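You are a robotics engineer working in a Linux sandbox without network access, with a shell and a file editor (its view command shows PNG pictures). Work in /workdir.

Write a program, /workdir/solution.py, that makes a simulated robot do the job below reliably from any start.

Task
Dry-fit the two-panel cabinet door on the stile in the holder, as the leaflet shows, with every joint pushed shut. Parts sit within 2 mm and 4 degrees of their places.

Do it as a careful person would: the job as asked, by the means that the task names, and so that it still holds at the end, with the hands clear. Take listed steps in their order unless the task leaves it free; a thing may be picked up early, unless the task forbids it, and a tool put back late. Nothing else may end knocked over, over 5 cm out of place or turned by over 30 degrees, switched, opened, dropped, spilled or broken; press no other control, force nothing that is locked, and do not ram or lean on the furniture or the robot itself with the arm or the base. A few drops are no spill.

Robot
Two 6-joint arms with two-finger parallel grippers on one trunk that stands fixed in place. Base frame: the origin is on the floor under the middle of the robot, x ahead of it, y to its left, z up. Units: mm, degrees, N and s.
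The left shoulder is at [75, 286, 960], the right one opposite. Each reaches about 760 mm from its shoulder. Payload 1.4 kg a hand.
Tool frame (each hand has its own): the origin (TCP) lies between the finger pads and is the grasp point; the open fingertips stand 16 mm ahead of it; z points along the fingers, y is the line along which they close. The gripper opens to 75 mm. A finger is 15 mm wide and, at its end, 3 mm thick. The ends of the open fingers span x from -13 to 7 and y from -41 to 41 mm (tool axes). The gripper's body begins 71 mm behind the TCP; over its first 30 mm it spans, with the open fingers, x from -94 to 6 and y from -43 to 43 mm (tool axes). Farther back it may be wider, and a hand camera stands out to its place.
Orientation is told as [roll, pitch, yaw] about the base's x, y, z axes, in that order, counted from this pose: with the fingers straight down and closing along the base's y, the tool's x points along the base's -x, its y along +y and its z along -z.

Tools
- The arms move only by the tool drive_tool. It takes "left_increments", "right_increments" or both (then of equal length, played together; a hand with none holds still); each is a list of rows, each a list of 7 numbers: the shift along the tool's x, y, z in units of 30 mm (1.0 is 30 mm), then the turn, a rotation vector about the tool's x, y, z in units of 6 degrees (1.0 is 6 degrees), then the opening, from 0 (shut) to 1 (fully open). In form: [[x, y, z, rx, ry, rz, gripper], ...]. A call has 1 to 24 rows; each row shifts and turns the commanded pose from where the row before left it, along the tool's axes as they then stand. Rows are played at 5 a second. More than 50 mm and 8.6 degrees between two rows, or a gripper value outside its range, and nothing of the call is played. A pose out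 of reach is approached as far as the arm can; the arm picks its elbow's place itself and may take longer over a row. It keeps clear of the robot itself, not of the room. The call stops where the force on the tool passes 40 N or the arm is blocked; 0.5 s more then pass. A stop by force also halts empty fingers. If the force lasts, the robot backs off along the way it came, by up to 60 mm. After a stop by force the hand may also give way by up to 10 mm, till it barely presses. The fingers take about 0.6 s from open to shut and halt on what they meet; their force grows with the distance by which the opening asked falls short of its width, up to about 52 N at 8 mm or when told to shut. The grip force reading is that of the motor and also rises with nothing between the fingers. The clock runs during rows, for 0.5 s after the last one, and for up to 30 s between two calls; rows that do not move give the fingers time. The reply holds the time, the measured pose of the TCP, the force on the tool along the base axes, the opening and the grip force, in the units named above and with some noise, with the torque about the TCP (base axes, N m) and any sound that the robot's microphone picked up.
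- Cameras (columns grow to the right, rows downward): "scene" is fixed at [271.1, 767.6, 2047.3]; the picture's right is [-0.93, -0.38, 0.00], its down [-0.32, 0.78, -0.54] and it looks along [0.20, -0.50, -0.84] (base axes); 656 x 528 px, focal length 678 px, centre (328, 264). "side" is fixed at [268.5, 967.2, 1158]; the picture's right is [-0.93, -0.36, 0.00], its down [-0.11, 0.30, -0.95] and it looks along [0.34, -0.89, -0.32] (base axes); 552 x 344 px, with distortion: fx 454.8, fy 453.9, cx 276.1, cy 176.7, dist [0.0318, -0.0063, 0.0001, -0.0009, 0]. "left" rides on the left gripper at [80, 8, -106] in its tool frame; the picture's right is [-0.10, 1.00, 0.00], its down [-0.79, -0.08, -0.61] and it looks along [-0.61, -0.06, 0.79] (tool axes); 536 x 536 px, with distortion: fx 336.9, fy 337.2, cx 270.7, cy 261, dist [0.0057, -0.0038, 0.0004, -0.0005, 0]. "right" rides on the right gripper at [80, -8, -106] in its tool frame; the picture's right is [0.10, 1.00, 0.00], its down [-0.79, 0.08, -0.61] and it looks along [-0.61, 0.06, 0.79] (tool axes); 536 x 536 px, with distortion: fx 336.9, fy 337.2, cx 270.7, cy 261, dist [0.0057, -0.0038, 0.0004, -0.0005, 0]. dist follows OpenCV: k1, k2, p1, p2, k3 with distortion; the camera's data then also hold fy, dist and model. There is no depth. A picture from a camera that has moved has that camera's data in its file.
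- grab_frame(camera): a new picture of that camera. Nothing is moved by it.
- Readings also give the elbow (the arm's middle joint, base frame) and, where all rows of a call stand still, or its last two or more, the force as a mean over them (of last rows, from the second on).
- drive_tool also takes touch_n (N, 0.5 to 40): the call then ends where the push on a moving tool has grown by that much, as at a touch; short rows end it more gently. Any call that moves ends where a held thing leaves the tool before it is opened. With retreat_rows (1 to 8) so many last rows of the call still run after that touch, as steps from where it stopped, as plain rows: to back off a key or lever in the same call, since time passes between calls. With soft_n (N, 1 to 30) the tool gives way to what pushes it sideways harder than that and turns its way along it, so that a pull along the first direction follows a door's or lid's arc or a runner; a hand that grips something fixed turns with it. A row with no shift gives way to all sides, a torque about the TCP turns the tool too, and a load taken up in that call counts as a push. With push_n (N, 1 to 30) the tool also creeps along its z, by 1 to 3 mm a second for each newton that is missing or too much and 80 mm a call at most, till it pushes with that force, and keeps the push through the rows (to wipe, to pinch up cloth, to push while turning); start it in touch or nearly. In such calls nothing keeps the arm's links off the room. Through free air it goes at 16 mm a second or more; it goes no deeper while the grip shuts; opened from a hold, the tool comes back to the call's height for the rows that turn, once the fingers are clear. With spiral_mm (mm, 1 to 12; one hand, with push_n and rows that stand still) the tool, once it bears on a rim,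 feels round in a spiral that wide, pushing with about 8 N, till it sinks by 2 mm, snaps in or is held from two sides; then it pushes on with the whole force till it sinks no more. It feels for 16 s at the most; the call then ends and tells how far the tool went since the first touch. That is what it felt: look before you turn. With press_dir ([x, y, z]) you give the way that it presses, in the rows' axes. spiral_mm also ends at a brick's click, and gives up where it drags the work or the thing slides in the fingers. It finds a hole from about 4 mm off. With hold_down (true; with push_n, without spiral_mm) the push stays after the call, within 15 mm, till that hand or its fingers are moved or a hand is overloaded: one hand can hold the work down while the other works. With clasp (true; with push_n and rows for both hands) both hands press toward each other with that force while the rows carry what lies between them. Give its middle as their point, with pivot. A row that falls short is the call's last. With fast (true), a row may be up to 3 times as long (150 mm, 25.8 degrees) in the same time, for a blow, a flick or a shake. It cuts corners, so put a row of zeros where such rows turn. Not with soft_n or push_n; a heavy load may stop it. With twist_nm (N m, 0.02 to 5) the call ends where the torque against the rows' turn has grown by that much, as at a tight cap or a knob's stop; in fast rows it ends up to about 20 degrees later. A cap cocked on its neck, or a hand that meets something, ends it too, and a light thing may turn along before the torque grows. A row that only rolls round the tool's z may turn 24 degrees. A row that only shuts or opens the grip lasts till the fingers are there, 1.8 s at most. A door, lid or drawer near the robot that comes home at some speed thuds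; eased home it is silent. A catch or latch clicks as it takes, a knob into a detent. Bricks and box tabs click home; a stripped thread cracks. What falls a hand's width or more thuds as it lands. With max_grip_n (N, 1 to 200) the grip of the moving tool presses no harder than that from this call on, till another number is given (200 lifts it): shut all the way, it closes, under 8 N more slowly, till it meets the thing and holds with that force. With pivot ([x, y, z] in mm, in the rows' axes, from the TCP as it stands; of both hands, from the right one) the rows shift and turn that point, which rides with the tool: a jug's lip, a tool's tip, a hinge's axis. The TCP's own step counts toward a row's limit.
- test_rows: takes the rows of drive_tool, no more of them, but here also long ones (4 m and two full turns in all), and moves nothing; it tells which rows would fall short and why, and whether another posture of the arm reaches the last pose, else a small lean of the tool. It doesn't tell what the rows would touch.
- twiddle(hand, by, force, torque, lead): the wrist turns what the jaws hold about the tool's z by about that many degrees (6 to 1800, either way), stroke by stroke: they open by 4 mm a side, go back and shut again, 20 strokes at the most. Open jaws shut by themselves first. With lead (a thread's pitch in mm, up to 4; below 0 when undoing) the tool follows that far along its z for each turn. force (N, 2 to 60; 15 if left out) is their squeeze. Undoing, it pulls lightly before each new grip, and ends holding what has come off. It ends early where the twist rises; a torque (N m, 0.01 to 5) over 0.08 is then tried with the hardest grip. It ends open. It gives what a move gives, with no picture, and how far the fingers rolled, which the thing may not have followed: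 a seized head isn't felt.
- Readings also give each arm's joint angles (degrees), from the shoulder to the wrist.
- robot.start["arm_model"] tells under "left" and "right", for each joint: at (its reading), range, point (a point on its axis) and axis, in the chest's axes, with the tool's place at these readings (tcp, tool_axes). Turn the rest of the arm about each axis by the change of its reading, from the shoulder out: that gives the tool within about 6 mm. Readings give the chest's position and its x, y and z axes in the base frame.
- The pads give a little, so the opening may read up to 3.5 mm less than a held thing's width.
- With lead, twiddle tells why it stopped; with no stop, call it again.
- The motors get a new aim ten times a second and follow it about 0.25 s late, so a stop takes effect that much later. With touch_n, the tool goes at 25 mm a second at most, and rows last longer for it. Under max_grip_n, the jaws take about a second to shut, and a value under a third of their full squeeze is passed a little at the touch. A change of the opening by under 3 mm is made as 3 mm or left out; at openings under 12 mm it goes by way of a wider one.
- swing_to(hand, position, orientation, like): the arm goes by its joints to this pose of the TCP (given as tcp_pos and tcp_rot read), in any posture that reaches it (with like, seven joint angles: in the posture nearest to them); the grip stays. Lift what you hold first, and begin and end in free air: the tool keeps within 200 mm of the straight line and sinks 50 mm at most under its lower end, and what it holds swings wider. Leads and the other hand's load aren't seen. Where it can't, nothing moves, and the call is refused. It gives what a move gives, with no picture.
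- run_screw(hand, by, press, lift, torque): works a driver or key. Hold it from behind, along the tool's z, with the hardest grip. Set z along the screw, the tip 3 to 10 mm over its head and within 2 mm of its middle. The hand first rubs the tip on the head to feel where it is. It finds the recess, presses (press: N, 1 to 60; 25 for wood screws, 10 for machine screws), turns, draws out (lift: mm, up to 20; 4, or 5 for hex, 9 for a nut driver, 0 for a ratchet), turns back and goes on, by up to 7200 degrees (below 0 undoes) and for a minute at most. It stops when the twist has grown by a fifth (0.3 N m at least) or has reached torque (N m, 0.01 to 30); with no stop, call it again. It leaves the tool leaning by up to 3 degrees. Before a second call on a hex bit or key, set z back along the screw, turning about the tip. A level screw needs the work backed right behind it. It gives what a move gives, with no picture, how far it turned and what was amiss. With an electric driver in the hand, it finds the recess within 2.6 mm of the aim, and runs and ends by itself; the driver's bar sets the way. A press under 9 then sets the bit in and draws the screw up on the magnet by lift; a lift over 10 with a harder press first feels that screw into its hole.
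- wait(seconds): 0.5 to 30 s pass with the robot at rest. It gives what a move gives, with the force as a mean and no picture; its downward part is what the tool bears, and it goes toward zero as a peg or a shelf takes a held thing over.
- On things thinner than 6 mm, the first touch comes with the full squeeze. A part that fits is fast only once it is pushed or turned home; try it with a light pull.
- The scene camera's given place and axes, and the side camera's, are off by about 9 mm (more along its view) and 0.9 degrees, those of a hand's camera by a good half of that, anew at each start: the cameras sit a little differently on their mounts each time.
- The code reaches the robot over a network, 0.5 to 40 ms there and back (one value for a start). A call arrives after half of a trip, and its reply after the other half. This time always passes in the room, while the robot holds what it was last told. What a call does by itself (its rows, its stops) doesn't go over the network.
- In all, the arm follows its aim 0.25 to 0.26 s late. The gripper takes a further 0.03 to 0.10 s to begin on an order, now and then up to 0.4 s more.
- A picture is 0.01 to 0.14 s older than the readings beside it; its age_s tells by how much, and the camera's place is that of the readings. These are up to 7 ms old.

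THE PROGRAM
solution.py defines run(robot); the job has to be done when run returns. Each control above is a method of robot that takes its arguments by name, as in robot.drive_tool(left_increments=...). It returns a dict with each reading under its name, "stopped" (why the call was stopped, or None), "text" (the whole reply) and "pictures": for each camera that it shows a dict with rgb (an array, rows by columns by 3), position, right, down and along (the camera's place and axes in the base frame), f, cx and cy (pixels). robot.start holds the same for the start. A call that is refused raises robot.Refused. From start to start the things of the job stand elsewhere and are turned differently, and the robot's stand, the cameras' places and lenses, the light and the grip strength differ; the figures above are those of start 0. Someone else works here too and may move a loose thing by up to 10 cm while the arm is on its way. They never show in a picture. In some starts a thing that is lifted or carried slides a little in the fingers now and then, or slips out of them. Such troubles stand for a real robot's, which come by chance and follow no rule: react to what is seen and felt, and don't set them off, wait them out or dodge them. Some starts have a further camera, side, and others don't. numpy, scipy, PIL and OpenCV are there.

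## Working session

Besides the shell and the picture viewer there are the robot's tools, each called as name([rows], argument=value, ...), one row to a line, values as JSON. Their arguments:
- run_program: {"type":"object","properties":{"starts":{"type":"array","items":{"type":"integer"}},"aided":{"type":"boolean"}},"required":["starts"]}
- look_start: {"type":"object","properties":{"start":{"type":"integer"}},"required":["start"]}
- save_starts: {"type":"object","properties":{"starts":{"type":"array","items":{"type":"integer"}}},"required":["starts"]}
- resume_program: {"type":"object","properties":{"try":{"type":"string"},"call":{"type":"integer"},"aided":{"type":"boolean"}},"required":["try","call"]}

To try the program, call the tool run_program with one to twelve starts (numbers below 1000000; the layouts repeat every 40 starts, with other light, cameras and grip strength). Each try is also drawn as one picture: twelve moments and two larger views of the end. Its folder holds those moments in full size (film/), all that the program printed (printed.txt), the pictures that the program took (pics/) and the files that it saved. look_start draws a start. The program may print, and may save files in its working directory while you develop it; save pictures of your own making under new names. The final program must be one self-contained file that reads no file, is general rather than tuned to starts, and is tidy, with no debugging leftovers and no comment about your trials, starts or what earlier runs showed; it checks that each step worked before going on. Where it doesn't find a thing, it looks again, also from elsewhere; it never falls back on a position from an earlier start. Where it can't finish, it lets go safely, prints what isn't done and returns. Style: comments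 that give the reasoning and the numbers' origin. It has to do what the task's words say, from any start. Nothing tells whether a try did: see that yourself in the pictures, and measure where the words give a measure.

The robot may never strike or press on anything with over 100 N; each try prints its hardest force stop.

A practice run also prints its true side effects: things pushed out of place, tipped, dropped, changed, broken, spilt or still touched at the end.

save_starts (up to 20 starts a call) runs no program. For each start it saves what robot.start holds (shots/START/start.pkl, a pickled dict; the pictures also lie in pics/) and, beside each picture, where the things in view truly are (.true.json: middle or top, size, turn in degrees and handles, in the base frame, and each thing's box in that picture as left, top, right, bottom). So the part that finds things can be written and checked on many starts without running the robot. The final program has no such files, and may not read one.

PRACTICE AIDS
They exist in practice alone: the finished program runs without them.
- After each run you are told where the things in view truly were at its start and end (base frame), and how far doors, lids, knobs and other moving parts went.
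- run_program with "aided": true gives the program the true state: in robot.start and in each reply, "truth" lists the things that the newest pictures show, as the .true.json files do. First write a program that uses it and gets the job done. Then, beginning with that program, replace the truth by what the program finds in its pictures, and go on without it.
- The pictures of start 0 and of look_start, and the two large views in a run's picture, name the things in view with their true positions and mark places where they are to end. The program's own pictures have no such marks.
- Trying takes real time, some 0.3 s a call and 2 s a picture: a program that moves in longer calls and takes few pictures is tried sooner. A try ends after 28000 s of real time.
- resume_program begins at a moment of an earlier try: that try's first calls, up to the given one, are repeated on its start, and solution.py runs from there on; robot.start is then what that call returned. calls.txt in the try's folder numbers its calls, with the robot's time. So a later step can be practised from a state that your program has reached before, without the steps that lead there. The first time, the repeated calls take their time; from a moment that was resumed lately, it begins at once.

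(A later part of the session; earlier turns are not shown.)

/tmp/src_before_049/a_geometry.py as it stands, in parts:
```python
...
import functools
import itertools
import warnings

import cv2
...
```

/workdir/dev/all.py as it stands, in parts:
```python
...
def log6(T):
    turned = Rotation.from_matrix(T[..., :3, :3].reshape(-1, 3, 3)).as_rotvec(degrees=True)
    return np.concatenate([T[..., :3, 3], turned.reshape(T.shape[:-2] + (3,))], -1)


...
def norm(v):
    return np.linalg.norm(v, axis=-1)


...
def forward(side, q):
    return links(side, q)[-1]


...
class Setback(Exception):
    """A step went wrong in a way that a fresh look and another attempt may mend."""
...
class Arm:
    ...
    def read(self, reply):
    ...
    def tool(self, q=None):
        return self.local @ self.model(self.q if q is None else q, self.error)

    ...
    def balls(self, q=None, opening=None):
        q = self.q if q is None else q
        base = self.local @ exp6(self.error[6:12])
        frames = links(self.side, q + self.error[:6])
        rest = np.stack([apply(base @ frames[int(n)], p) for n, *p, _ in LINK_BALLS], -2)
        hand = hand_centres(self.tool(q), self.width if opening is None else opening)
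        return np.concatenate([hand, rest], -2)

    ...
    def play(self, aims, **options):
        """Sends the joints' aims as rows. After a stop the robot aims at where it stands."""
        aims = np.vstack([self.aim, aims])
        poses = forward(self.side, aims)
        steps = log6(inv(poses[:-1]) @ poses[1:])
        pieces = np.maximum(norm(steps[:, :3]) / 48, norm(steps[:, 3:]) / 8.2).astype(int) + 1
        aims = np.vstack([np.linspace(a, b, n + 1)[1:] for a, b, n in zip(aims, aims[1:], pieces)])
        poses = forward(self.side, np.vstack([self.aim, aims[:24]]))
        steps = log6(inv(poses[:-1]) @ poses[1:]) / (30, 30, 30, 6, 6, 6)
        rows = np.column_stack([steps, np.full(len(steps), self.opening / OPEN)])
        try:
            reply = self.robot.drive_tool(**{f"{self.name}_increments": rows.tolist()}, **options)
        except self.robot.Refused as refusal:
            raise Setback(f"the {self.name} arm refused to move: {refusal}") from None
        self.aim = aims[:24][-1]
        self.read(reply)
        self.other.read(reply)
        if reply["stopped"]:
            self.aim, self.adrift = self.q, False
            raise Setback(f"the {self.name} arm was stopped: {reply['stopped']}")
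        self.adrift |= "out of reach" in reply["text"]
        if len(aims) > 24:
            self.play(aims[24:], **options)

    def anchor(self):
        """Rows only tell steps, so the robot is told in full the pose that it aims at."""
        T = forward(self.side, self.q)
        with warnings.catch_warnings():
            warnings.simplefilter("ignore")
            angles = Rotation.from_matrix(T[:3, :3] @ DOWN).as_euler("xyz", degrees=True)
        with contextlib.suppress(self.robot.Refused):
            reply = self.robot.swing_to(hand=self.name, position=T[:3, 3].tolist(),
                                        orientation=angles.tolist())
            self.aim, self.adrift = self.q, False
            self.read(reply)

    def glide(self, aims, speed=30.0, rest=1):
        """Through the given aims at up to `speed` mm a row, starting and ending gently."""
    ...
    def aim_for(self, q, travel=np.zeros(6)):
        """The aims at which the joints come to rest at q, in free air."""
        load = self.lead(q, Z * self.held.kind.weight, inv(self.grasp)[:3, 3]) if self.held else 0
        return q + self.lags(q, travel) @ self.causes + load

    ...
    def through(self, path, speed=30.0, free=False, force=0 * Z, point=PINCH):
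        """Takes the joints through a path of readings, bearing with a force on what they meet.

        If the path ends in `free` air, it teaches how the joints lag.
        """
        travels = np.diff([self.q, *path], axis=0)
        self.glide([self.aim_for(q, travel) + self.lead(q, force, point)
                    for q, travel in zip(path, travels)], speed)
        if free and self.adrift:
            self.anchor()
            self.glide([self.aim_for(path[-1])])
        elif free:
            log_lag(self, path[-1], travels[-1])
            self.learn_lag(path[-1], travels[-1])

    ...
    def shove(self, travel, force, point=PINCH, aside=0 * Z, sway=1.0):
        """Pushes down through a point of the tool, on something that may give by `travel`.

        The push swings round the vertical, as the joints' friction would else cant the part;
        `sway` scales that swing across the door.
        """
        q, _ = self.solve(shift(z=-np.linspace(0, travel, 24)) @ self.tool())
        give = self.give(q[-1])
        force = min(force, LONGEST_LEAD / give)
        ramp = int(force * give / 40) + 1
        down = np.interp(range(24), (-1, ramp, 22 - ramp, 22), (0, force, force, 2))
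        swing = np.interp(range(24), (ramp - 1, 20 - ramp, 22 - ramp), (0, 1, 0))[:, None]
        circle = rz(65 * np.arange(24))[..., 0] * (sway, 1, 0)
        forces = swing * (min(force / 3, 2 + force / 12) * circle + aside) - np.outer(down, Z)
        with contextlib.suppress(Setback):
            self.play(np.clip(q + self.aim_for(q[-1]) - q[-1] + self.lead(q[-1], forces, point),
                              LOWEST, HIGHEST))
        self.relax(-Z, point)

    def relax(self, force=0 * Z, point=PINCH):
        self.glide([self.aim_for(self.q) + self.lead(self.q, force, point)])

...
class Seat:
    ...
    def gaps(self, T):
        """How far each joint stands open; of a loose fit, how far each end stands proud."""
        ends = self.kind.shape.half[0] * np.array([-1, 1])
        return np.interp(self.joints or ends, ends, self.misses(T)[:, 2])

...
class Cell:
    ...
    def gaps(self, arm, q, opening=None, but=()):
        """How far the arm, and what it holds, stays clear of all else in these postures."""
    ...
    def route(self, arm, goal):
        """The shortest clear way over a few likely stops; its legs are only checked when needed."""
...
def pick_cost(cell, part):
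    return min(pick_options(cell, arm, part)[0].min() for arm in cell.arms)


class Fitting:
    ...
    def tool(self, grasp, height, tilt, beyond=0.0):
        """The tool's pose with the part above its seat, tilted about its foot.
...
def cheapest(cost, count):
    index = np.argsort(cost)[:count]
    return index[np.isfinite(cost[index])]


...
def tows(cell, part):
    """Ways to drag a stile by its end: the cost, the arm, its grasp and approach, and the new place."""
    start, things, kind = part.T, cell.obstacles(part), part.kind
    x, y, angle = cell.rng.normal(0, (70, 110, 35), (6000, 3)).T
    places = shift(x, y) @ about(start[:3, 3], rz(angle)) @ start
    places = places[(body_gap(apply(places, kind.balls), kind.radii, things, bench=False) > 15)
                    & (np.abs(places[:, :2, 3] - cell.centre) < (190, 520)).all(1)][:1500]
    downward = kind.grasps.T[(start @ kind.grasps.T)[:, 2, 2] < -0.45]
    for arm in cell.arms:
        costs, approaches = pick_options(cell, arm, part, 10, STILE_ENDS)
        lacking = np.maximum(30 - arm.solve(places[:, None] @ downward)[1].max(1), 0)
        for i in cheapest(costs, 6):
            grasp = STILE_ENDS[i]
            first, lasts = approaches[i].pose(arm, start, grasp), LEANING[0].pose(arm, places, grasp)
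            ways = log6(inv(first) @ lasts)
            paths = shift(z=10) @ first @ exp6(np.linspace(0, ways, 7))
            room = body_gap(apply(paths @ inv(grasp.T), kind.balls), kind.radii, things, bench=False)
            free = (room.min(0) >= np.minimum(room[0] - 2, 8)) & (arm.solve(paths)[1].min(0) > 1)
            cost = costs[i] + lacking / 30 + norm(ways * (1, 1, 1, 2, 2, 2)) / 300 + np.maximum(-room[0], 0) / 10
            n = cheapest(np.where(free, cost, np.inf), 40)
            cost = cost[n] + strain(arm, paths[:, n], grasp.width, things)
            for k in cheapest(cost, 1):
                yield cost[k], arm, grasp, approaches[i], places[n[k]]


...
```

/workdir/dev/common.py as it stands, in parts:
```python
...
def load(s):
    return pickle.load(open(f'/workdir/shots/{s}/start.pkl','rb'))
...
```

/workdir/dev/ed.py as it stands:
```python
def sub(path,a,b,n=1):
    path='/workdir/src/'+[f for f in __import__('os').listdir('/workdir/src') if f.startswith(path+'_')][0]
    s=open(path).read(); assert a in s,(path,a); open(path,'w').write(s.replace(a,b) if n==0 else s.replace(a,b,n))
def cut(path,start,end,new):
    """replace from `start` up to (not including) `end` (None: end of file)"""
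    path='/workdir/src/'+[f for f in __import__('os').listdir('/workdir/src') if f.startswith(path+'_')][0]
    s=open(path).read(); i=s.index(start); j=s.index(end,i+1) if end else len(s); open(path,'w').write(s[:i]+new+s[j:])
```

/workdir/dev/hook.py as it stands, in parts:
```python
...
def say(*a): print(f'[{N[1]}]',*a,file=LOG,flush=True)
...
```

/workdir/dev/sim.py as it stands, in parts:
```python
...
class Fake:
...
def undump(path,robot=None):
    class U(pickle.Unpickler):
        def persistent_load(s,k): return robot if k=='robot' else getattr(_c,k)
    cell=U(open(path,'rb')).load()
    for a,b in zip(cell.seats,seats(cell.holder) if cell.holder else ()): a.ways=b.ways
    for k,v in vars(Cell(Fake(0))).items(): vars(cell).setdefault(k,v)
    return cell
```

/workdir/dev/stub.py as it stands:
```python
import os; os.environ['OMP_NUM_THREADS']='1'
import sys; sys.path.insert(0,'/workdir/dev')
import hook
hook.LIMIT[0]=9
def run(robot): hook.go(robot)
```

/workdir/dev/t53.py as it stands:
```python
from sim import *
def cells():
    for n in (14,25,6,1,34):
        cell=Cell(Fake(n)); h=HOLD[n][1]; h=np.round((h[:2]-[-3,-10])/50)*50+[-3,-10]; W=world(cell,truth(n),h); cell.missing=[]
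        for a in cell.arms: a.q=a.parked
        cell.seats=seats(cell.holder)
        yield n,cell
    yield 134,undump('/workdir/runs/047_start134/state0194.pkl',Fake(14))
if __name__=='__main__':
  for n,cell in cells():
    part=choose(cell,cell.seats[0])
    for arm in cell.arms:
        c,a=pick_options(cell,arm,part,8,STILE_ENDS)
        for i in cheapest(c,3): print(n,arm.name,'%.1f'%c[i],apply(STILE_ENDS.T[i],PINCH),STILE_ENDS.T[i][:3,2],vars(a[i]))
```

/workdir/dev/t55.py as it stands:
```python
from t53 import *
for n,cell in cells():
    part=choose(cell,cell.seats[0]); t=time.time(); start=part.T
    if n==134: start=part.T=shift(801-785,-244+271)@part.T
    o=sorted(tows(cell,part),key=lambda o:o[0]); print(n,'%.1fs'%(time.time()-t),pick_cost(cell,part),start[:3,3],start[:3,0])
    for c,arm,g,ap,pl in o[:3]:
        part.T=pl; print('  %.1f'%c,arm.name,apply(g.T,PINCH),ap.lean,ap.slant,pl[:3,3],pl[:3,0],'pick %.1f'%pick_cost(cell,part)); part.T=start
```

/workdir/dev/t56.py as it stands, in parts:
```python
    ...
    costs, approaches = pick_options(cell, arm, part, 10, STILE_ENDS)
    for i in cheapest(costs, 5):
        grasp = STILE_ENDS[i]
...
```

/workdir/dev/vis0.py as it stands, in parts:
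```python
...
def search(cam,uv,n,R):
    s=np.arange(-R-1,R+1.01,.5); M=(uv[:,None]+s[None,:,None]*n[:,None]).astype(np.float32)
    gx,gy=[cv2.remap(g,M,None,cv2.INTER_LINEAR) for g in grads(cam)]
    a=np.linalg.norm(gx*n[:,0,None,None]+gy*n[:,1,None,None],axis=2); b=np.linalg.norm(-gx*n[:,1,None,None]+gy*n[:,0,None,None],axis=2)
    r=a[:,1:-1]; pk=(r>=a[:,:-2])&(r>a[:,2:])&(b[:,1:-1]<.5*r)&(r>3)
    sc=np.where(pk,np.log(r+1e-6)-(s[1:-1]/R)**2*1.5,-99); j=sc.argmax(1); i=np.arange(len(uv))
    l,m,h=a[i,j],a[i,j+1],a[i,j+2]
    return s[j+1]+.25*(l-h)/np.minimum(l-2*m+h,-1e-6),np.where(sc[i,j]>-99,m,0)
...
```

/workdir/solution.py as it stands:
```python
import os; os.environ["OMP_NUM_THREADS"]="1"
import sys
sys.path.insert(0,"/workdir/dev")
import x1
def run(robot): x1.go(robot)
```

```bash
cd /workdir; PYTHONPATH=dev python3 - <<'E'
from ed import *
sub('i','''            for k in cheapest(cost, 1):
                yield cost[k], arm, grasp, approaches[i], places[n[k]]
''','''            for k in cheapest(cost, 9)[::2]:
                part.T = places[n[k]]
                total, part.T = cost[k] + min(pick_cost(cell, part), 6), start
                yield total, arm, grasp, approaches[i], places[n[k]]
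''')
sub('i','for i in cheapest(costs, 6):','for i in cheapest(costs, 5):')
E
cd dev; python3 t55.py; cd ..; python3 dev/build.py /tmp/sol.py; cd dev; python3 t42.py 2>&1 | tail -12
```

```text
14 8.2s inf [ 806.  -200.   762.5] [0.3 1.  0. ]
  6.5 right [-170.5    0.    12.3] 47 0 [ 728.9 -307.6  762.5] [0.8 0.7 0. ] pick 0.6
  6.5 right [-170.5    0.    12.3] 47 0 [ 746.6 -324.3  762.5] [0.8 0.6 0. ] pick 0.6
  6.6 right [-170.5    0.    12.3] 47 0 [ 767.2 -324.2  762.5] [0.9 0.5 0. ] pick 0.7
25 9.5s inf [677. 176. 750.] [-0.1 -1.   0. ]
  9.1 left [-89.4   1.4   0. ] 13 25 [715.8 173.3 750. ] [ 0.4 -0.9  0. ] pick 1.5
  9.3 left [-89.    1.7   0. ] 13 25 [715.8 173.3 750. ] [ 0.4 -0.9  0. ] pick 1.5
  9.6 left [-89.4   1.4   0. ] 13 25 [727.3 194.1 750. ] [ 0.6 -0.8  0. ] pick 2.8
6 10.0s 3.578832622322693 [719.  164.  762.5] [0. 1. 0.]
  4.9 left [169.3   0.   12.8] 40 0 [714.6 299.4 762.5] [-0.7  0.7  0. ] pick 0.6
  5.1 left [169.3   0.   12.8] 40 0 [762.4 310.4 762.5] [-0.9  0.4  0. ] pick 0.6
  5.2 left [169.3   0.   12.8] 40 0 [717.9 313.8 762.5] [-0.7  0.7  0. ] pick 0.6
1 20.6s 2.5048558509228123 [695.  -37.  762.5] [-0. -1.  0.]
  4.3 left [-170.5    0.    12.3] 30 0 [745.5 135.3 762.5] [ 0.7 -0.7  0. ] pick 0.6
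  4.4 left [-171.5    0.    11.5] 30 0 [745.5 135.3 762.5] [ 0.7 -0.7  0. ] pick 0.6
  4.5 left [-128.5    0.    11.5] 30 0 [745.5 135.3 762.5] [ 0.7 -0.7  0. ] pick 0.6
34 10.3s 2.5871459487365307 [631.  14. 750.] [-0.1 -1.   0. ]
  5.0 left [-126.     1.7    0. ] 13 8 [693.6 129.  750. ] [ 0.5 -0.9  0. ] pick 1.1
  5.1 left [-126.     1.7    0. ] 13 8 [673.7 155.6 750. ] [ 0.4 -0.9  0. ] pick 1.0
  5.1 left [-169.4    1.4    0. ] 13 8 [693.6 129.  750. ] [ 0.5 -0.9  0. ] pick 1.1
134 1.1s inf [ 800.8 -243.6  751.4] [-0.3 -0.9  0. ]
undefined set()
unused set()
  unused in plan_drag {'cost'}
3205 lines; long: 25
dab 0 [ 0.  0. -0.] [ 0.8  0.1 -0.3]
above [0. 0. 0.]
dab 0 [ 0.  0. -0.] [ 0.8  0.1 -0.3]
entered [  1.    0.4 131.4   1.    0.4 131.4] [ 0.8  0.1 -0.3] [0. 0.]
entered [  0.   -0.3 125.2   0.   -0.3 125.2] [ 0.8  0.1 -0.3] [4.5 4.5]
sunk in 4.5 14 125.21693928983768 [-0.  0. -0.  0. -0. -0.]
True
Traceback (most recent call last):
  File "/workdir/dev/t42.py", line 34, in <module>
    print(slide_in(cell,arm,way,0*Z)); release(arm,way); cell.bodies.remove(part)
                                       ~~~~~~~^^^^^^^^^
TypeError: release() missing 1 required positional argument: 'way'
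```

```bash
cd /workdir; ./trc 130 | grep -v "still\|] groove\|] above" | awk -F'[][]' '$2>=175 && $2<=275' | cut -c1-230
```

```text
[177] show L051
[177] plan 0.7 left [0. -5.4 18.3 -107.3 107.3 33.8] {'lean': 0, 'slant': 0, 'spare': 20, 'cost': 0.0} (np.float64(-0.0), 0)
[181] look L052 ['left'] True sup 0.81/357 | block 0.82/219 [-1.5 -0. 0.1 0.1 -0.1 -0.7] | tenon 0.93/33 [-0.3 0.1 0. -2.4 0. -0.] cam 0.3/0.1 1.1s
[186] look L053 ['left'] True sup 0.77/313 | block 0.78/195 [0.8 -0.1 0.1 0.1 -0. -0.] | tenon 0.78/36 [-0.1 0. -0.1 0. 0. 0.] cam 0.9/0.1 1.4s
[188] clamped 18.3 [-0.8 0. 0.2 -0. 0.2 0.]
[190] look L054 ['left'] True sup 0.77/157 | tenon 0.90/28 [-0.9 -0.1 0.3 0.1 -5.1 -0.1] cam 0.3/0.1 0.8s
[190] lifted True [416.8 -165.1 794.3] [-0.4 -0.9 -0.] [-0. 0. 1.] [([417.0, -162.0, 793.0], -113.0, 1), ([464.0, -183.0, 765.0], -112.0, 0)]
[190] plan 0.7 left [-0.1 -4.9 18.8 -110.6 110.7 29.4] None (np.float64(-0.0), 0)
[193] drive_tool ['left hand out of reach, approached as far as the arm can: row 13 (row 13: the arm would meet the other arm; short by 11.0 mm and 2.0 degrees)']
[196] drive_tool ['left hand out of reach, approached as far as the arm can: row 2 (row 2: the arm would meet the other arm; short by 20.0 mm and 3.0 degrees)']
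[198] look L055 ['left', 'right'] True sup 0.88/631 | tenon 0.97/30 [0.6 0. -0.4 -0.1 3.2 0.1] | stile 0.92/350 [0.1 0.2 -0.3 0. 0. 0.] cam 1.6/0.3 2.0s
[198] line 7 [-144.7 -106. -15.5 -152.2 -104.3 -12.6]
[201] FAR 0 left [123.2 -102.3 -51.2 17.1 11.9 15.2] [-12.6 7.6 -16.8 2.8 14.7 3.2] [-2.1 1.7 -0.3]
[202] drive_tool ['left hand out of reach, approached as far as the arm can: row 2 (row 2: the arm would meet the other arm; short by 18.0 mm and 3.0 degrees)']
[202] FAR 1 left [119. -98.6 -49.7 16.5 11.7 14.8] [-12. 7.4 -16.3 2.4 14.3 3.3] [1.9 -2.4 0.4]
[203] drive_tool ['left hand out of reach, approached as far as the arm can: row 1 (row 1: the arm would meet the other arm; short by 8.0 mm and 1.0 degrees)']
[203] FAR 2 left [119.2 -98.6 -49.6 16.5 11.7 14.8] [-12.1 7.4 -16.3 2.4 14.3 3.3] [-0.7 0.4 1.1]
[203] PRINT setback: something holds the left arm back
[203] SETBACK something holds the left arm back
[206] drive_tool ['right hand out of reach, approached as far as the arm can: row 2 (row 2: the arm would meet the other arm; short by 7.0 mm and 0.0 degrees)']
[213] drive_tool ['left hand out of reach, approached as far as the arm can: row 1 (row 1: joint 4 at its end (1 is at the shoulder); short by 7.0 mm and 1.0 degrees)']
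[217] ===== lower middle tenon
[218] drive_tool ['left hand out of reach, approached as far as the arm can: row 1 (row 1: joint 4 at its end (1 is at the shoulder); short by 4.0 mm and 1.0 degrees)']
[219] drive_tool ['left hand out of reach, approached as far as the arm can: row 1 (row 1: joint 4 at its end (1 is at the shoulder); short by 9.0 mm and 2.0 degrees)']
[221] drive_tool ["right hand out of reach, approached as far as the arm can: row 7 (row 7: the arm would meet the robot's body; short by 23.0 mm and 3.0 degrees)"]
[223] drive_tool ["right hand out of reach, approached as far as the arm can: row 1 (row 1: the arm would meet the robot's body; short by 6.0 mm and 1.0 degrees)"]
[225] check grip [-17.7 -18.7 -19.4 -2.6 -11.2 -5.] [11.2 0.1 28.8 -0.1 27.8 0.]
[225] look L056 ['left', 'right'] False sup 0.76/95 | tenon 0.20/13 [0. 0. 0. 0. 0. 0.] cam 0.0/0.0 0.3s
[225] plan 0.7 left [0. -4.6 18.5 -108.6 108.6 31.9] None (np.float64(-0.0), 0)
[235] look L057 ['left', 'right'] False sup 0.85/774 | tenon 0.30/51 [0. 0. 0. 0. 0. 0.] | stile 0.94/493 [0. 0. 0. 0. 0. 0.] cam 0.0/0.0 2.3s
[235] PRINT setback: the tenon is not where it should be
[235] SETBACK the tenon is not where it should be
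[241] ===== lower middle tenon
[242] find tenon 0.54 [608.4 534.5 750. 84.7 57.9 -84.7]
[245] look L058 ['left'] True sup 0.83/534 cam 1.4/0.3 0.1s
[245] find tenon 0.35 [675.1 -63.9 744. 89.6 -10.4 -10.4]
[247] look L059 ['left'] True sup 0.91/626 cam 1.2/0.2 0.1s
[247] find tenon 0.38 [654.8 280. 759.5 0. 0. -73.6]
[249] look L060 ['left'] True sup 0.91/367 cam 0.4/0.1 0.1s
[249] find tenon 0.42 [610.5 378.4 744. 70. -68.1 -68.1]
[251] look L061 ['left'] True sup 0.84/90 cam 0.9/0.3 0.1s
[251] find tenon 0.69 [611.5 539.9 750. 85.1 57.5 -85.1]
[253] look L062 ['left'] True sup 0.86/19 cam 0.4/0.2 0.1s
[253] ev 8 margin 0.8 [10. 4. 19.5]
[253] examine tenon left share 0.88/17 like 0.80 [613.2 537.4 750. 84.9 57.6 -84.9]
[253] show L063
[255] look L064 ['left'] False sup 0.00/0 cam 0.0/0.0 0.1s
[255] ev 10 margin 1.4 [10. 4. 19.5]
[255] examine tenon left share 0.90/19 like 0.82 [612.9 535.2 750. 85.2 57.4 -85.2]
[255] show L065
[255] show L066
[255] plan 1.1 left [0. -7.5 16.3 -96.2 96.2 46.9] {'lean': 0, 'slant': 0, 'spare': 20, 'cost': 0.0} (np.float64(-0.0), 0)
[259] look L067 ['left'] True sup 0.77/241 | block 0.76/217 [0.2 0.3 -0.1 -0.2 0. 0.3] | tenon 0.84/35 [0.7 0.1 0.2 -1.2 0. 0.] cam 0.7/0.3 1.5s
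[263] look L068 ['left'] True sup 0.72/227 | block 0.71/212 [0.2 -0.1 -0.1 -0.1 0.1 0.1] | tenon 0.70/36 [0.3 0.1 0.1 -0.1 -0. 0.] cam 0.2/0.0 0.8s
[266] clamped 18.7 [5.5 0. 3. 0. 0.3 0.]
[268] look L069 ['left'] True sup 0.93/28 | tenon 0.93/28 [-0.3 0. -0.4 0. 0.3 -0.] cam 0.0/0.0 0.8s
[268] lifted True [438.4 -248.5 802.9] [-0.4 -0.9 0.] [0. -0. 1.] [([440.0, -245.0, 801.0], -112.0, 1)]
[268] plan 1.6 left [0.1 -8.5 9.6 -96.1 96.2 47.] None (np.float64(-0.0), 6)
[274] look L070 ['left', 'right'] True sup 0.84/645 | tenon 0.73/41 [-0.1 0.1 0.1 -0.1 0.2 0.1] | stile 0.90/410 [0. 0.2 0.1 0.2 0. 0.] cam 0.9/0.2 2.0s
[274] line 7 [-0.8 -1.3 8.8 -0.9 -1.3 8.8]
```

```bash
cd /workdir; grep -c "would meet" runs/04[5-7]_*/trace.txt | grep -v ":0"; grep -h "would meet\|out of reach" runs/04[67]_*/trace.txt | sed 's/.*(row [0-9]*: //; s/; short.*//' | sort | uniq -c; sed -n 60,159p src/d_hand.py
```

```text
runs/047_start130/trace.txt:7
     11 joint 4 at its end (1 is at the shoulder)
      2 the arm can't take that pose from this posture
      1 the arm is stretched
      5 the arm would meet the other arm
      2 the arm would meet the robot's body
    axes = np.array([f[:3, :3] @ way for f, way in zip(frames, ways)])
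    levers = points[..., None, :] - np.array([f[:3, 3] for f in frames[:6]])
    return (np.cross(axes, levers) * force[..., None, :]).sum(-1) / 1000


def camera_mount(side):
    """The hand camera's nominal pose in the tool's frame."""
    u, _, v = np.linalg.svd([[-0.10 * side, -0.79, -0.61], [1, -0.08 * side, -0.06 * side],
                             [0, -0.61, 0.79]])
    return pose(u @ v, (80, 8 * side, -106))


# A finger in slices: z, then from and to along x, then its two faces off the pad's plane.
FINGER = np.array([[16, -6, 5, 0, 3.2], [0, -12, 5.5, 0, 5.5], [-22, -30, 6, 0.5, 13],
                   [-42, -56, 6, 2, 21], [-60, -90, 6, 3, 23]])


@functools.lru_cache(maxsize=None)
def hand_shape(opening):
    """The gripper as it hides things from a camera: two fingers, their rack and the motors."""
    shape = Shape()
    for sign in (-1, 1):
        slices = [corners((x0, sign * (opening / 2 + y0), z), (x1, sign * (opening / 2 + y1), z))
                  for z, x0, x1, y0, y1 in FINGER]
        for a, b in zip(slices, slices[1:]):
            shape.solid(np.vstack([a, b]))
    shape.solid(corners((-92, -44, -86), (5, 44, -62)))
    return shape.solid(corners((-78, -34, -270), (-10, 34, -86))).done()


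# What else of the robot may hide the bench: the links, each with its number, and the fixed parts.
LINK_SCREENS = [(1, Shape().solid(corners((-34, -42, 0), (34, 42, 290))).done()),
                (2, Shape().solid(corners((-92, -38, -10), (-22, 38, 280))).done())]
TRUNK = [Body("trunk", Shape().solid(corners(lo, hi)).done(), np.eye(4)) for lo, hi in (
    ((-135, -450, 800), (140, 450, 860)), ((-95, -40, 860), (-10, 40, 1600)),
    ((25, 265, 860), (95, 335, 960)), ((25, -335, 860), (95, -265, 960)))]


def hand_balls():
    """The gripper as it collides: rows of x, y, z, radius and the way it moves as the jaws open.

    All but the fingers are a few mm too big, as they need more leeway than the fingertips.
    """
    balls = []
    for z in (14.4, 11, 7, 3, -2, -8, -15, -23, -32, -42, -52):
        x0, x1, y0, y1 = (np.interp(-z, -FINGER[:, 0], column) for column in FINGER.T[1:])
        r = (y1 - y0) / 2
        for x in np.linspace(x0 + r, x1 - r, 4 if z > -40 else 6):
            balls += [(x, sign * (y0 + r), z, r, sign) for sign in (-1, 1)]
    balls += [(x, y, -75, 17, 0) for x, y in zip(*grid(np.linspace(-80, -8, 5), (-32, -11, 11, 32)))]
    balls += [(-44, 0, z, 36, 0) for z in (-105, -135, -166)] + [(-82, 0, -95, 20, 0)]
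    balls += [(x, 0, -125 + x / 10, 9, 0) for x in range(0, 80, 12)]        # the camera's rod
    return np.array(balls + [(86, 0, -114, 24, 0)])                          # the camera


HAND_BALLS = hand_balls()
FINGER_BALLS = HAND_BALLS[:, 4] != 0
# The rest of the arm: the number of the link, then x, y, z and radius in its frame.
LINK_BALLS = np.array([(1, 0, 0, z, 48) for z in (90, 150, 210, 264)]
                      + [(2, -60, 0, z, 46) for z in (30, 85, 140, 195, 245)]
                      + [(3, -25, 0, 35, 45), (3, -62, 0, 74, 38)])
ARM_RADII = np.concatenate([HAND_BALLS[:, 3], LINK_BALLS[:, 4]])


def hand_centres(T, opening):
    spread = np.asarray(opening)[..., None, None] / 2 * np.outer(HAND_BALLS[:, 4], Y)
    return apply(T, HAND_BALLS[:, :3] + spread)


def box_gaps(centres, radii, T, half):
    """How far balls stay off a box."""
    over = np.abs((centres - T[:3, 3]) @ T[:3, :3]) - half
    return norm(np.maximum(over, 0)) + np.minimum(over.max(-1), 0) - radii


def ball_gap(a, a_radii, b, b_radii):
    """The least gap between two sets of balls, or between stacks of such sets."""
    squares = ((a * a).sum(-1)[..., :, None] + (b * b).sum(-1)[..., None, :]
               - 2 * a @ np.swapaxes(b, -1, -2))
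    return (np.sqrt(np.maximum(squares, 0)) - a_radii[:, None] - b_radii).min((-1, -2))


def body_gap(centres, radii, bodies, bench=True):
    """The least gap between each set of balls in a stack and the bodies, up to 60 mm."""
    gap = np.minimum((centres[..., 2] - TABLE - radii).min(-1) if bench else 60, 60)
    gap = gap + np.zeros(centres.shape[:-2])
    flat, radii = centres.reshape(-1, *centres.shape[-2:]), np.asarray(radii, float)
    for body in bodies if len(flat) else ():
        near = box_gaps(flat, radii, body.T @ shift(*body.shape.middle), body.shape.half)
        sets, balls = np.nonzero(near < gap.reshape(-1, 1))
        for middle, half in body.shape.boxes:
            found = box_gaps(flat[sets, balls], radii[balls], body.T @ shift(*middle), half)
            least = gap.flatten()
            np.minimum.at(least, sets, found)
            gap = least.reshape(gap.shape)
    return gap


def overlaps(points, bodies):
    return body_gap(points, np.zeros(len(points)), bodies, bench=False) < 0
```

```bash
cd /workdir; ls runs/047_start130 | grep pkl | head -20; grep -n "^19[0-9]\|^20[0-9]\|^21[0-9]\|^22[0-5]" runs/047_start130/calls.txt | cut -c1-150 | head -40
```

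```text
scene.pkl
setback0203.pkl
setback0235.pkl
setback0432.pkl
setback0808.pkl
setback0893.pkl
setback0989.pkl
setback1086.pkl
setback1181.pkl
setback1276.pkl
state0054.pkl
state0102.pkl
state0172.pkl
state0217.pkl
state0241.pkl
state0310.pkl
state0353.pkl
state0393.pkl
state0438.pkl
state0510.pkl
190:190 356.4 s grab_frame
191:191 362.2 s drive_tool
192:192 364.5 s drive_tool
193:193 370.3 s drive_tool
194:194 372.4 s drive_tool
195:195 373.1 s swing_to
196:196 374.0 s drive_tool
197:197 374.0 s grab_frame
198:198 374.0 s grab_frame
199:199 379.6 s drive_tool
200:200 381.5 s drive_tool
201:201 382.4 s drive_tool
202:202 383.4 s drive_tool
203:203 384.1 s drive_tool
204:204 385.0 s drive_tool
205:205 386.1 s drive_tool
206:206 387.0 s drive_tool
207:207 388.7 s drive_tool
208:208 390.6 s drive_tool
209:209 392.6 s drive_tool
210:210 396.5 s drive_tool
211:211 397.6 s drive_tool
212:212 403.0 s drive_tool
213:213 403.8 s drive_tool
214:214 409.1 s drive_tool
215:215 411.4 s drive_tool
216:216 412.1 s swing_to
217:217 413.2 s drive_tool
218:218 414.0 s drive_tool
219:219 414.7 s drive_tool
220:220 420.9 s drive_tool
221:221 422.8 s drive_tool
222:222 423.5 s swing_to
223:223 424.2 s drive_tool
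224:224 424.2 s grab_frame
225:225 424.2 s grab_frame
```

```bash
cd /workdir/dev; cat > t57.py <<'E'
from sim import *
for f in ('setback0203','state0217','setback0235'):
    cell=undump(f'/workdir/runs/047_start130/{f}.pkl',Fake(10))
    l,r=cell.arms
    print(f,'L',l.q,l.aim,l.tool()[:3,3],l.tool()[:3,2],l.width); print('    R',r.q,r.aim,r.tool()[:3,3],r.tool()[:3,2])
    a,b=l.balls(),r.balls(); d=norm(a[:,None]-b)-ARM_RADII[:,None]-ARM_RADII; i,j=np.unravel_index(d.argmin(),d.shape)
    print('  gap',d.min(),i-len(HAND_BALLS),j-len(HAND_BALLS),a[i],b[j], 'gaps',cell.gaps(l,l.q),cell.gaps(r,r.q))
    print('  err L',l.error,'\n  err R',r.error)
    import copy
    def raw(arm,q):
        c=copy.copy(arm); c.error=0*arm.error; c.local=np.eye(4); return c.balls(q)
    for nm,(ql,qr) in dict(q=(l.q,r.q),aim=(l.aim,r.aim)).items():
        a,b=raw(l,ql),raw(r,qr); d=norm(a[:,None]-b)-ARM_RADII[:,None]-ARM_RADII; i,j=np.unravel_index(d.argmin(),d.shape); print('  raw',nm,d.min(),i-len(HAND_BALLS),j-len(HAND_BALLS))
E
python3 t57.py; python3 - <<'E'
import json
for l in open('/workdir/runs/047_start130/lag.txt'):
    r=json.loads(l)
    if 188<=r[1]<=226: print(r[:3],'q',[round(x) for x in r[3]],'aim',[round(x) for x in r[5]],'at',[round(x) for x in r[6]])
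E
ls /workdir/runs/047_start130/pics | sed -n 55,80p | tr '\n' ' '
```

```text
setback0203 L [36.6 44.8 79.5 28.  89.8 17.8] [  6.6  45.5  59.6  27.7 124.4  27.1] [464.   -9.6 820.5] [ 0.3 -0.3 -0.9] 18.3
    R [ 20.3  55.9  48.9  41.3  50.5 -43.8] [ 20.7  55.1  49.9  41.6  49.7 -43. ] [581.6 -28.8 887.2] [ 0.1  0.7 -0.7]
  gap 0.9651961061320407 -32 -33 [500.5 -42.2 923.7] [526.4 -50.9 928.1] gaps 0.9651961061325629 0.9651961061325629
  err L [-0.4  1.4 -0.2  3.2 -1.6  0.1 28.6  4.3 -1.7  0.2 -1.1 -0.1  1.6  0.1 -1.5  0.1  0.6 -0. ] 
  err R [ -0.    1.3  -0.7   5.    0.9  -0.1  26.4 -12.4  -4.7  -0.6  -0.9   0.3   1.5  -0.6   0.4   0.2  -0.1   0.1]
  raw q -0.8916480277122396 -31 -45
  raw aim 196.4416241914741 -1 -43
state0217 L [ 75.9 -30.8 123.6  83.9  30.1 -40.1] [ 64.6   7.4 116.   28.9  68.3  -1.3] [ -32.8  171.8 1053.2] [-0.8 -0.2 -0.5] 6.9
    R [-85.   -0.2  88.6  79.5  90.    0. ] [-85.    0.   87.9  80.1  90.    0.1] [  90.4 -551.1 1046.7] [ 0.  -0.1 -1. ]
  gap 347.4584365658965 10 2 [ 116.2  107.7 1158.4] [  71.  -323.2 1169.7] gaps 60.0 60.0
  err L [-0.4  1.4 -0.2  3.2 -1.6  0.1 28.6  4.3 -1.7  0.2 -1.1 -0.1  1.6  0.1 -1.5  0.1  0.6 -0. ] 
  err R [ -0.    1.3  -0.7   5.    0.9  -0.1  26.4 -12.4  -4.7  -0.6  -0.9   0.3   1.5  -0.6   0.4   0.2  -0.1   0.1]
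  raw q 343.31193057440294 10 2
  raw aim 198.90185947122984 -32 0
setback0235 L [ 24.7  51.7  61.1  32.9 103.6  20.7] [ 24.8  51.7  61.9  32.4 103.8  21. ] [591.5  87.2 855.1] [ 0.5 -0.  -0.8] 6.9
    R [ 22.6  33.7 106.2 -20.1  56.8 -13.6] [ 22.7  34.1 106.5 -20.4  56.9 -13.7] [530.  -24.3 865.8] [ 0.4  0.8 -0.5]
  gap 70.92530123589 -16 -63 [557.6  56.  922.8] [488.6 -10.1 916. ] gaps 19.54741963802718 46.47108233505064
  err L [-0.4  1.4 -0.2  3.2 -1.6  0.1 28.6  4.3 -1.7  0.2 -1.1 -0.1  1.6  0.1 -1.5  0.1  0.6 -0. ] 
  err R [ -0.    1.3  -0.7   5.    0.9  -0.1  26.4 -12.4  -4.7  -0.6  -0.9   0.3   1.5  -0.6   0.4   0.2  -0.1   0.1]
  raw q 53.83382738192867 -1 -127
  raw aim 53.72301038552335 -1 -127
['right', 192, 'move'] q [21, 55, 50, 42, 50, -43] aim [21, 55, 50, 42, 50, -43] at [21, 56, 49, 42, 50, -43]
['left', 202, 'nudge'] q [25, 52, 63, 30, 104, 21] aim [15, 51, 58, 30, 114, 24] at [37, 45, 79, 28, 90, 18]
['left', 203, 'nudge'] q [25, 52, 63, 30, 104, 21] aim [7, 46, 60, 28, 124, 27] at [37, 45, 80, 28, 90, 18]
071_scene.json 071_scene.png 076_left.json 076_left.png 079_left.json 079_left.png 084_left.json 084_left.png 092_left.json 092_left.png 093_right.json 093_right.png 1000_left.json 1000_left.png 1005_right.json 1005_right.png 100_left.json 100_left.png 1011_left.json 1011_left.png 1014_scene.json 1014_scene.png 1017_left.json 1017_left.png 1019_left.json 1019_left.png 
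```

```bash
cd /workdir; head -20 src/a_geometry.py; grep -H "out of reach" runs/04[67]_*/trace.txt | grep -v start130 | cut -c1-220; PYTHONPATH=dev python3 - <<'E'
from ed import *
sub('e','''        self.adrift |= "out of reach" in reply["text"]
        if len(aims) > 24:
''','''        if short := re.search(r"out of reach\\D*row (\\d+)", reply["text"]):     # the call ended there
            self.aim, self.adrift = aims[int(short[1]) - 1], True
            if norm(self.aim - aims[-1]) > 3:
                raise Setback(f"the {self.name} arm fell short")
        elif len(aims) > 24:
''')
sub('a','import itertools\n','import itertools\nimport re\n')
E
python3 -c "
import re
print(re.search(r'out of reach\D*row (\d+)','left hand out of reach, approached as far as the arm can: row 13 (row 13: the arm would'))"; grep -ho "out of reach[^(]*(" runs/*/trace.txt | sed 's/[0-9]\+/N/g' | sort | uniq -c
```

```text
import contextlib
import copy
import functools
import itertools
import warnings

import cv2
import numpy as np
from scipy.optimize import least_squares
from scipy.sparse.csgraph import dijkstra
from scipy.spatial import ConvexHull
from scipy.spatial.transform import Rotation

# ---------------------------------------------------------------------------
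# Poses: 4 x 4 matrices, millimetres and degrees
# ---------------------------------------------------------------------------

DEG = np.pi / 180
EYE = np.eye(3)
X, Y, Z = EYE
runs/046_start82/trace.txt:[896] drive_tool ['right hand out of reach, approached as far as the arm can: row 4 (row 4: joint 4 at its end (1 is at the shoulder); short by 21.0 mm and 4.0 degrees)']
runs/047_start120/trace.txt:[263] drive_tool ['right hand out of reach, approached as far as the arm can: row 7 (row 7: joint 4 at its end (1 is at the shoulder); short by 11.0 mm and 1.0 degrees)']
runs/047_start120/trace.txt:[296] drive_tool ['right hand out of reach, approached as far as the arm can: row 7 (row 7: joint 4 at its end (1 is at the shoulder); short by 11.0 mm and 1.0 degrees)']
runs/047_start120/trace.txt:[325] drive_tool ['right hand out of reach, approached as far as the arm can: row 7 (row 7: joint 4 at its end (1 is at the shoulder); short by 21.0 mm and 1.0 degrees)']
runs/047_start134/trace.txt:[1806] drive_tool ['right hand out of reach, approached as far as the arm can: row 14 (row 14: the arm is stretched; short by 23.0 mm and 3.0 degrees)']
runs/047_start155/trace.txt:[1301] drive_tool ["right hand out of reach, approached as far as the arm can: row 1 (row 1: the arm can't take that pose from this posture; short by 0.0 mm and 3.0 degrees)"]
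runs/047_start158/trace.txt:[241] drive_tool ['left hand out of reach, approached as far as the arm can: row 10 (row 10: joint 4 at its end (1 is at the shoulder); short by 10.0 mm and 2.0 degrees)']
runs/047_start158/trace.txt:[271] drive_tool ['left hand out of reach, approached as far as the arm can: row 9 (row 9: joint 4 at its end (1 is at the shoulder); short by 17.0 mm and 3.0 degrees)']
runs/047_start158/trace.txt:[297] drive_tool ['left hand out of reach, approached as far as the arm can: row 9 (row 9: joint 4 at its end (1 is at the shoulder); short by 20.0 mm and 3.0 degrees)']
runs/047_start158/trace.txt:[346] drive_tool ['left hand out of reach, approached as far as the arm can: row 8 (row 8: joint 4 at its end (1 is at the shoulder); short by 7.0 mm and 1.0 degrees)']
runs/047_start158/trace.txt:[1399] drive_tool ["left hand out of reach, approached as far as the arm can: row 1 (row 1: the arm can't take that pose from this posture; short by 12.0 mm and 1.0 degrees)"]
<re.Match object; span=(10, 64), match='out of reach, approached as far as the arm can: r>
     41 out of reach, approached as far as the arm can: row N (
```

```bash
cd /workdir; for p in "047_start120 263" "047_start120 325" "047_start158 241" "047_start158 297" "046_start82 896"; do set -- $p; echo == $p; awk -F'[][]' -v a=$2 '$2>=a-6 && $2<=a+6' runs/$1/trace.txt | grep -v "still\|groove\|above" | cut -c1-150 | head -8; python3 - <<E
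import json
for l in open('/workdir/runs/$1/lag.txt'):
    r=json.loads(l)
    if $2-4<=r[1]<=$2+4: print('   ',r[:3],'q',[round(x) for x in r[3]],'travel',[round(x) for x in r[4]])
E
done; python3 -c "
import pickle
s=pickle.load(open('/workdir/shots/0/start.pkl','rb'))
print([j['range'] for j in s['arm_model']['left']['joints']] if 'joints' in s['arm_model']['left'] else s['arm_model']['left'])"
```

```text
== 047_start120 263
[258] look L068 ['left', 'right'] True sup 0.86/861 | tenon 0.75/40 [-0.3  0.1  1.8 -0.3 -1.2  0.4] | stile 0.86/559 [-0.1  0.   0.2 -0.  -0.  -0. ] c
[258] press right 0 27 give 7.8 pitch 36 sunk 2.1 [ 0.3 -0.2  4.6  0.3 -0.2  5.5] [ 6.4  3.7 -4.6] []
[261] look L069 ['left', 'right'] True sup 0.86/871 | tenon 0.74/47 [-0.2  0.  -0.2 -0.  -1.   0.5] | stile 0.87/568 [ 0.3  0.1  0.3  0.6 -0.  -0. ] c
[261] seated lower middle tenon [ 0.4 -0.3  4.2  0.3 -0.1  5.4] []
[263] drive_tool ['right hand out of reach, approached as far as the arm can: row 7 (row 7: joint 4 at its end (1 is at the shoulder); short by 11.0 m
    ['left', 267, 'move'] q [58, 54, 113, -62, 144, 109] travel [0, 1, 0, -1, 0, 0]
== 047_start120 325
[321] look L080 ['left', 'right'] True sup 0.87/871 | tenon 0.77/43 [-0.1  0.   0.  -0.  -0.8  0.4] | stile 0.87/561 [ 0.2  0.1  0.3  0.6 -0.  -0. ] c
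[321] seated lower middle tenon [ 0.2 -0.1  0.2  0.2  0.   1. ] []
[321] true 0.6034184273198626 [([646.0, -60.0, 798.0], -90.0, 5)]
[321] ===== lower right tenon
[325] drive_tool ['right hand out of reach, approached as far as the arm can: row 7 (row 7: joint 4 at its end (1 is at the shoulder); short by 21.0 m
[328] show L081
[328] plan 0.7 right [   0.    -5.4   18.3 -107.3  107.3   33.8] {'lean': 0, 'slant': 0, 'spare': 20, 'cost': 0.0} (np.float64(-0.0), 0)
[331] look L082 ['right'] True sup 0.83/398 | block 0.80/209 [ 0.3  0.5  0.1  0.3 -0.1 -0.2] | tenon 0.98/33 [-0.6  0.1  0.  -2.9 -0.  -0. ] cam 0.8/0
    ['left', 323, 'move'] q [-85, 0, 88, 80, 90, 0] travel [-90, -7, -45, 68, -1, -2]
== 047_start158 241
[236] look L067 ['left', 'right'] True sup 0.85/726 | tenon 0.75/48 [-0.2  0.1  2.9 -0.4 -1.   0.4] | stile 0.90/524 [-0.3 -0.  -0.1  0.  -0.   0. ] c
[236] press left 0 27 give 8.0 pitch 42 sunk 3.0 [ 0.3 -0.2  3.4  0.3 -0.1  4.2] [ 6.6  4.2 -3.5] []
[239] look L068 ['left', 'right'] True sup 0.86/764 | tenon 0.78/49 [-0.1  0.1 -0.1 -0.3 -0.7  0.4] | stile 0.91/539 [ 0.  -0.  -0.1  0.3  0.   0. ] c
[239] seated lower middle tenon [ 0.3 -0.2  3.3  0.3 -0.   4.3] []
[241] drive_tool ['left hand out of reach, approached as far as the arm can: row 10 (row 10: joint 4 at its end (1 is at the shoulder); short by 10.0 
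    ['right', 245, 'move'] q [18, 55, 117, -74, 66, 95] travel [0, 1, -1, 0, 0, 0]
== 047_start158 297
[292] look L077 ['left', 'right'] True sup 0.85/705 | tenon 0.79/46 [-0.2  0.1  2.5 -0.4 -0.8  0.4] | stile 0.91/506 [-0.1 -0.  -0.1  0.1 -0.   0. ] c
[292] press left 0 27 give 8.0 pitch 42 sunk 2.8 [ 0.3 -0.2  2.8  0.3 -0.1  3.6] [ 7.4  2.5 -3.9] []
[295] look L078 ['left', 'right'] True sup 0.85/801 | tenon 0.68/39 [-0.2  0.1  0.9 -0.3 -0.6  0.3] | stile 0.90/537 [ 0.1 -0.  -0.  -0.  -0.   0. ] c
[295] seated lower middle tenon [ 0.2 -0.2  3.6  0.1 -0.   4.6] []
[297] drive_tool ['left hand out of reach, approached as far as the arm can: row 9 (row 9: joint 4 at its end (1 is at the shoulder); short by 20.0 mm
    ['right', 301, 'move'] q [18, 55, 117, -73, 66, 95] travel [0, 0, 0, 0, 0, 0]
== 046_start82 896
[891] look L204 ['left', 'right'] True sup 0.73/1084 | stile 0.87/327 [ 1.3 -0.  -4.5  1.9 -2.2  0.2] | stile 0.75/771 [0.5 0.  0.1 0.3 0.1 0. ] | rai
[891] press right 157.5 18 give 3.3 pitch 24 sunk 6.9 [-0.2  0.1 12.4 -0.3  0.5  2.3] [-7.1 -3.3  0.6] [10.  10.3 10.8]
[891] PRINT setback: the right arm does not reach
[891] SETBACK the right arm does not reach
[896] drive_tool ['right hand out of reach, approached as far as the arm can: row 4 (row 4: joint 4 at its end (1 is at the shoulder); short by 21.0 m
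[898] ===== upper stile
[900] look L205 ['left', 'right'] False sup 0.00/0 | stile 0.00/0 [0. 0. 0. 0. 0. 0.] | stile 0.00/0 [0. 0. 0. 0. 0. 0.] | rail 0.00/0 [0. 0. 0. 0. 0.
    ['left', 895, 'move'] q [-85, 0, 88, 80, 90, 0] travel [-129, -28, 4, 82, 13, -50]
{'at': [43.15, 15.38, 0.0, 86.3, 78.65, 90.38, 43.2], 'range': [[-148.0, 173.0], [-88.0, 118.0], [0.0, 0.0], [2.0, 175.0], [-88.0, 88.0], [2.0, 178.0], [-118.0, 118.0]], 'point': [[60.0, 300.0, -40.9], [74.6, 286.3, 0.0], [74.6, 286.3, 0.0], [125.7, 238.4, 254.5], [309.6, 66.0, 263.7], [338.1, 39.3, 189.5], [309.3, 66.7, 154.4]], 'axis': [[0.0, 0.0, -1.0], [0.6839, 0.7296, 0.0], [0.0, 0.0, 0.0], [0.6839, 0.7296, 0.0], [0.6839, 0.7296, 0.0], [0.7296, -0.6839, -0.0057], [-0.0004, -0.0088, 1.0]], 'slides': [False, False, False, False, False, False, False], 'tcp': [265.3, 67.8, 23.4], 'tool_axes': [[-1.0, -0.001, -0.0004], [-0.001, 1.0, 0.0088], [0.0004, 0.0088, -1.0]]}
```

```bash
cd /workdir/dev; cat > t58.py <<'E'
from sim import *
cell=undump('/workdir/runs/047_start120/state0321.pkl',Fake(0))
l,r=cell.arms; l.q=l.parked; print(r.q,r.aim, r.error[:6])
r.local=np.eye(4)
path=cell.route(r,r.parked); print(np.array(path))
def play(aims,**k):
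    print(np.column_stack([np.arange(1,len(aims)+1),aims,forward(-1,aims)[:,:3,3]])[:14]); raise SystemExit
r.play=play
r.through(path,32,free=True)
E
python3 t58.py; sed -n 320,328p ../runs/047_start120/calls.txt
```

```text
[ 24.1  67.   38.3  44.8 111.1  83.5] [ 24.   65.2  39.9  42.1 111.4  83.8] [-0.1  0.4 -0.   2.   0.2 -3.9]
[[-85.   0.  88.  80.  90.   0.]]
[[   1.    23.1   64.6   40.3   42.4  111.2   83.1  654.9  -67.6  859.3]
 [   2.    21.2   63.4   41.2   43.1  110.8   81.6  657.7  -88.2  863.9]
 [   3.    18.3   61.7   42.4   44.1  110.3   79.5  660.4 -119.   870.7]
 [   4.    15.5   60.    43.7   45.1  109.7   77.3  661.3 -149.8  877.5]
 [   5.    12.6   58.3   45.    46.   109.1   75.1  660.5 -180.2  884.3]
 [   6.     9.7   56.6   46.2   47.1  108.6   72.9  657.8 -210.6  891.1]
 [   7.     6.8   54.8   47.5   48.1  108.    70.6  653.2 -241.5  898.1]
 [   8.     3.8   53.    48.9   49.1  107.4   68.3  646.9 -271.7  905. ]
 [   9.     0.8   51.3   50.2   50.2  106.8   66.   638.7 -301.2  911.8]
 [  10.    -2.2   49.5   51.5   51.2  106.2   63.7  628.9 -329.9  918.5]
 [  11.    -5.2   47.6   52.8   52.3  105.6   61.3  617.1 -358.5  925.4]
 [  12.    -8.4   45.8   54.2   53.4  105.    58.9  603.3 -386.5  932.4]
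 [  13.   -11.5   43.9   55.6   54.5  104.4   56.5  588.  -413.1  939.2]
 [  14.   -14.6   42.    57.    55.6  103.8   54.1  571.2 -438.4  945.9]]
320 538.6 s grab_frame
321 538.6 s grab_frame
322 544.9 s drive_tool
323 548.2 s drive_tool
324 553.8 s drive_tool
325 555.8 s drive_tool
326 556.5 s swing_to
327 558.2 s drive_tool
328 558.3 s grab_frame
```

```bash
cd /workdir/dev; cat > t59.py <<'E'
from sim import *
import re
allm=[]
for d in sorted(glob.glob('/workdir/runs/047_*')):
    ev=[(int(m[1]),m[2]) for m in re.finditer(r'\[(\d+)\] (press \w+ \S+ \d+ give \S+|push \d+|drive_tool .{12})',open(d+'/trace.txt').read())]
    out=[]
    for l in open(d+'/lag.txt'):
        r=json.loads(l)
        if r[2]!='move': continue
        s=1 if r[0]=='left' else -1; q,at=np.array(r[3]),np.array(r[6])
        m=log6(inv(forward(s,q))@forward(s,at)); allm.append(norm(m[:3]))
        if norm(m[:3])>7: out.append(f'{r[0][0]}{r[1]}:{norm(m[:3]):.0f}/{norm(m[3:]):.1f}')
    print(d[-8:],len(out),' '.join(out[:28]))
print(np.percentile(allm,[50,90,97,99,99.9]))
E
python3 t59.py
```

```text
start120 3 l323:7/0.8 l341:7/0.1 l378:9/1.0
start122 2 l13:10/0.8 l1762:15/3.1
start125 1 l840:8/0.5
start127 3 r594:9/1.1 r794:7/1.0 r1526:9/1.2
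start130 5 l792:7/1.1 l1201:8/0.6 l1223:8/0.3 l1239:8/0.3 r1273:7/0.4
start134 13 l7:7/1.5 r1022:8/0.2 r1037:8/0.2 r1053:9/0.1 r1071:7/0.2 r1118:8/0.3 r1148:7/0.3 r1163:7/0.4 r1194:8/0.3 r1263:8/0.3 r1318:9/0.5 r1326:7/0.3 r1800:7/0.4
start137 0 
start143 0 
start154 0 
start155 0 
start156 1 l8:7/1.6
start158 24 r696:7/0.8 r1124:8/0.8 l1219:45/5.3 r1221:8/0.7 l1223:44/5.1 l1239:21/5.1 l1268:45/5.4 r1270:8/0.5 l1274:16/4.6 l1277:14/4.4 l1281:14/3.8 l1292:10/3.1 l1302:9/2.7 l1309:7/2.9 l1367:9/3.1 l1372:50/6.6 r1374:8/0.4 l1378:17/2.8 l1384:10/2.9 l1387:9/2.3 l1394:10/1.6 r1411:8/0.3 l1415:15/2.8 l1423:9/3.0
[ 2.2  4.3  5.8  7.5 23.7]
```

```bash
cd /workdir; PYTHONPATH=dev python3 - <<'E'
from ed import *
sub('e','''        """Rows only tell steps, so the robot is told in full the pose that it aims at."""
        T = forward(self.side, self.q)
''','''        """Rows only tell steps, so the robot is told in full the pose that it is to aim at."""
        aim = np.clip(self.aim_for(self.q), LOWEST, HIGHEST)
        T = forward(self.side, aim)
''')
sub('e','''            self.aim, self.adrift = self.q, False
            self.read(reply)
''','''            self.aim, self.adrift = aim, False
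            self.read(reply)
''')
sub('e','''        travels = np.diff([self.q, *path], axis=0)
''','''        if free and self.adrift:
            self.anchor()
        travels = np.diff([self.q, *path], axis=0)
''')
sub('e','''        if free and self.adrift:
            self.anchor()
            self.glide([self.aim_for(path[-1])])
''','''        if free and (self.adrift or norm((self.tool(path[-1]) - self.tool())[:3, 3]) > 14):
            say('ADRIFT', self.name, log6(inv(self.tool(path[-1])) @ self.tool()))
            self.anchor()
            self.glide([self.aim_for(path[-1])])
''')
sub('e','''        self.relax(-Z, point)

''','''        self.adrift |= force * give > 100       # the robot does not follow aims so far ahead exactly
        self.relax(-Z, point)

''')
E
python3 dev/build.py /tmp/sol.py; sed -i 's/release(arm,way)/release(cell,arm,way)/' dev/t42.py; cd dev; python3 t42.py 2>&1 | tail -5; cd ..; cp dev/stub.py solution.py
```

```text
undefined set()
unused set()
  unused in plan_drag {'cost'}
3213 lines; long: 25
entered [ -1.    0.4 131.4  -1.    0.4 131.4] [ 0.8  0.1 -0.3] [0. 0.]
entered [ -0.   -0.3 125.3   0.   -0.3 125.3] [ 0.8  0.1 -0.3] [4.5 4.5]
sunk in 6.0 14 125.29547013476072 [ 0. -0. -0.  0. -0.  0.]
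True
stood up 5 14.812020869447434 [-0.  0.  0.  0. -0. -0.] 11.778997598264084
```

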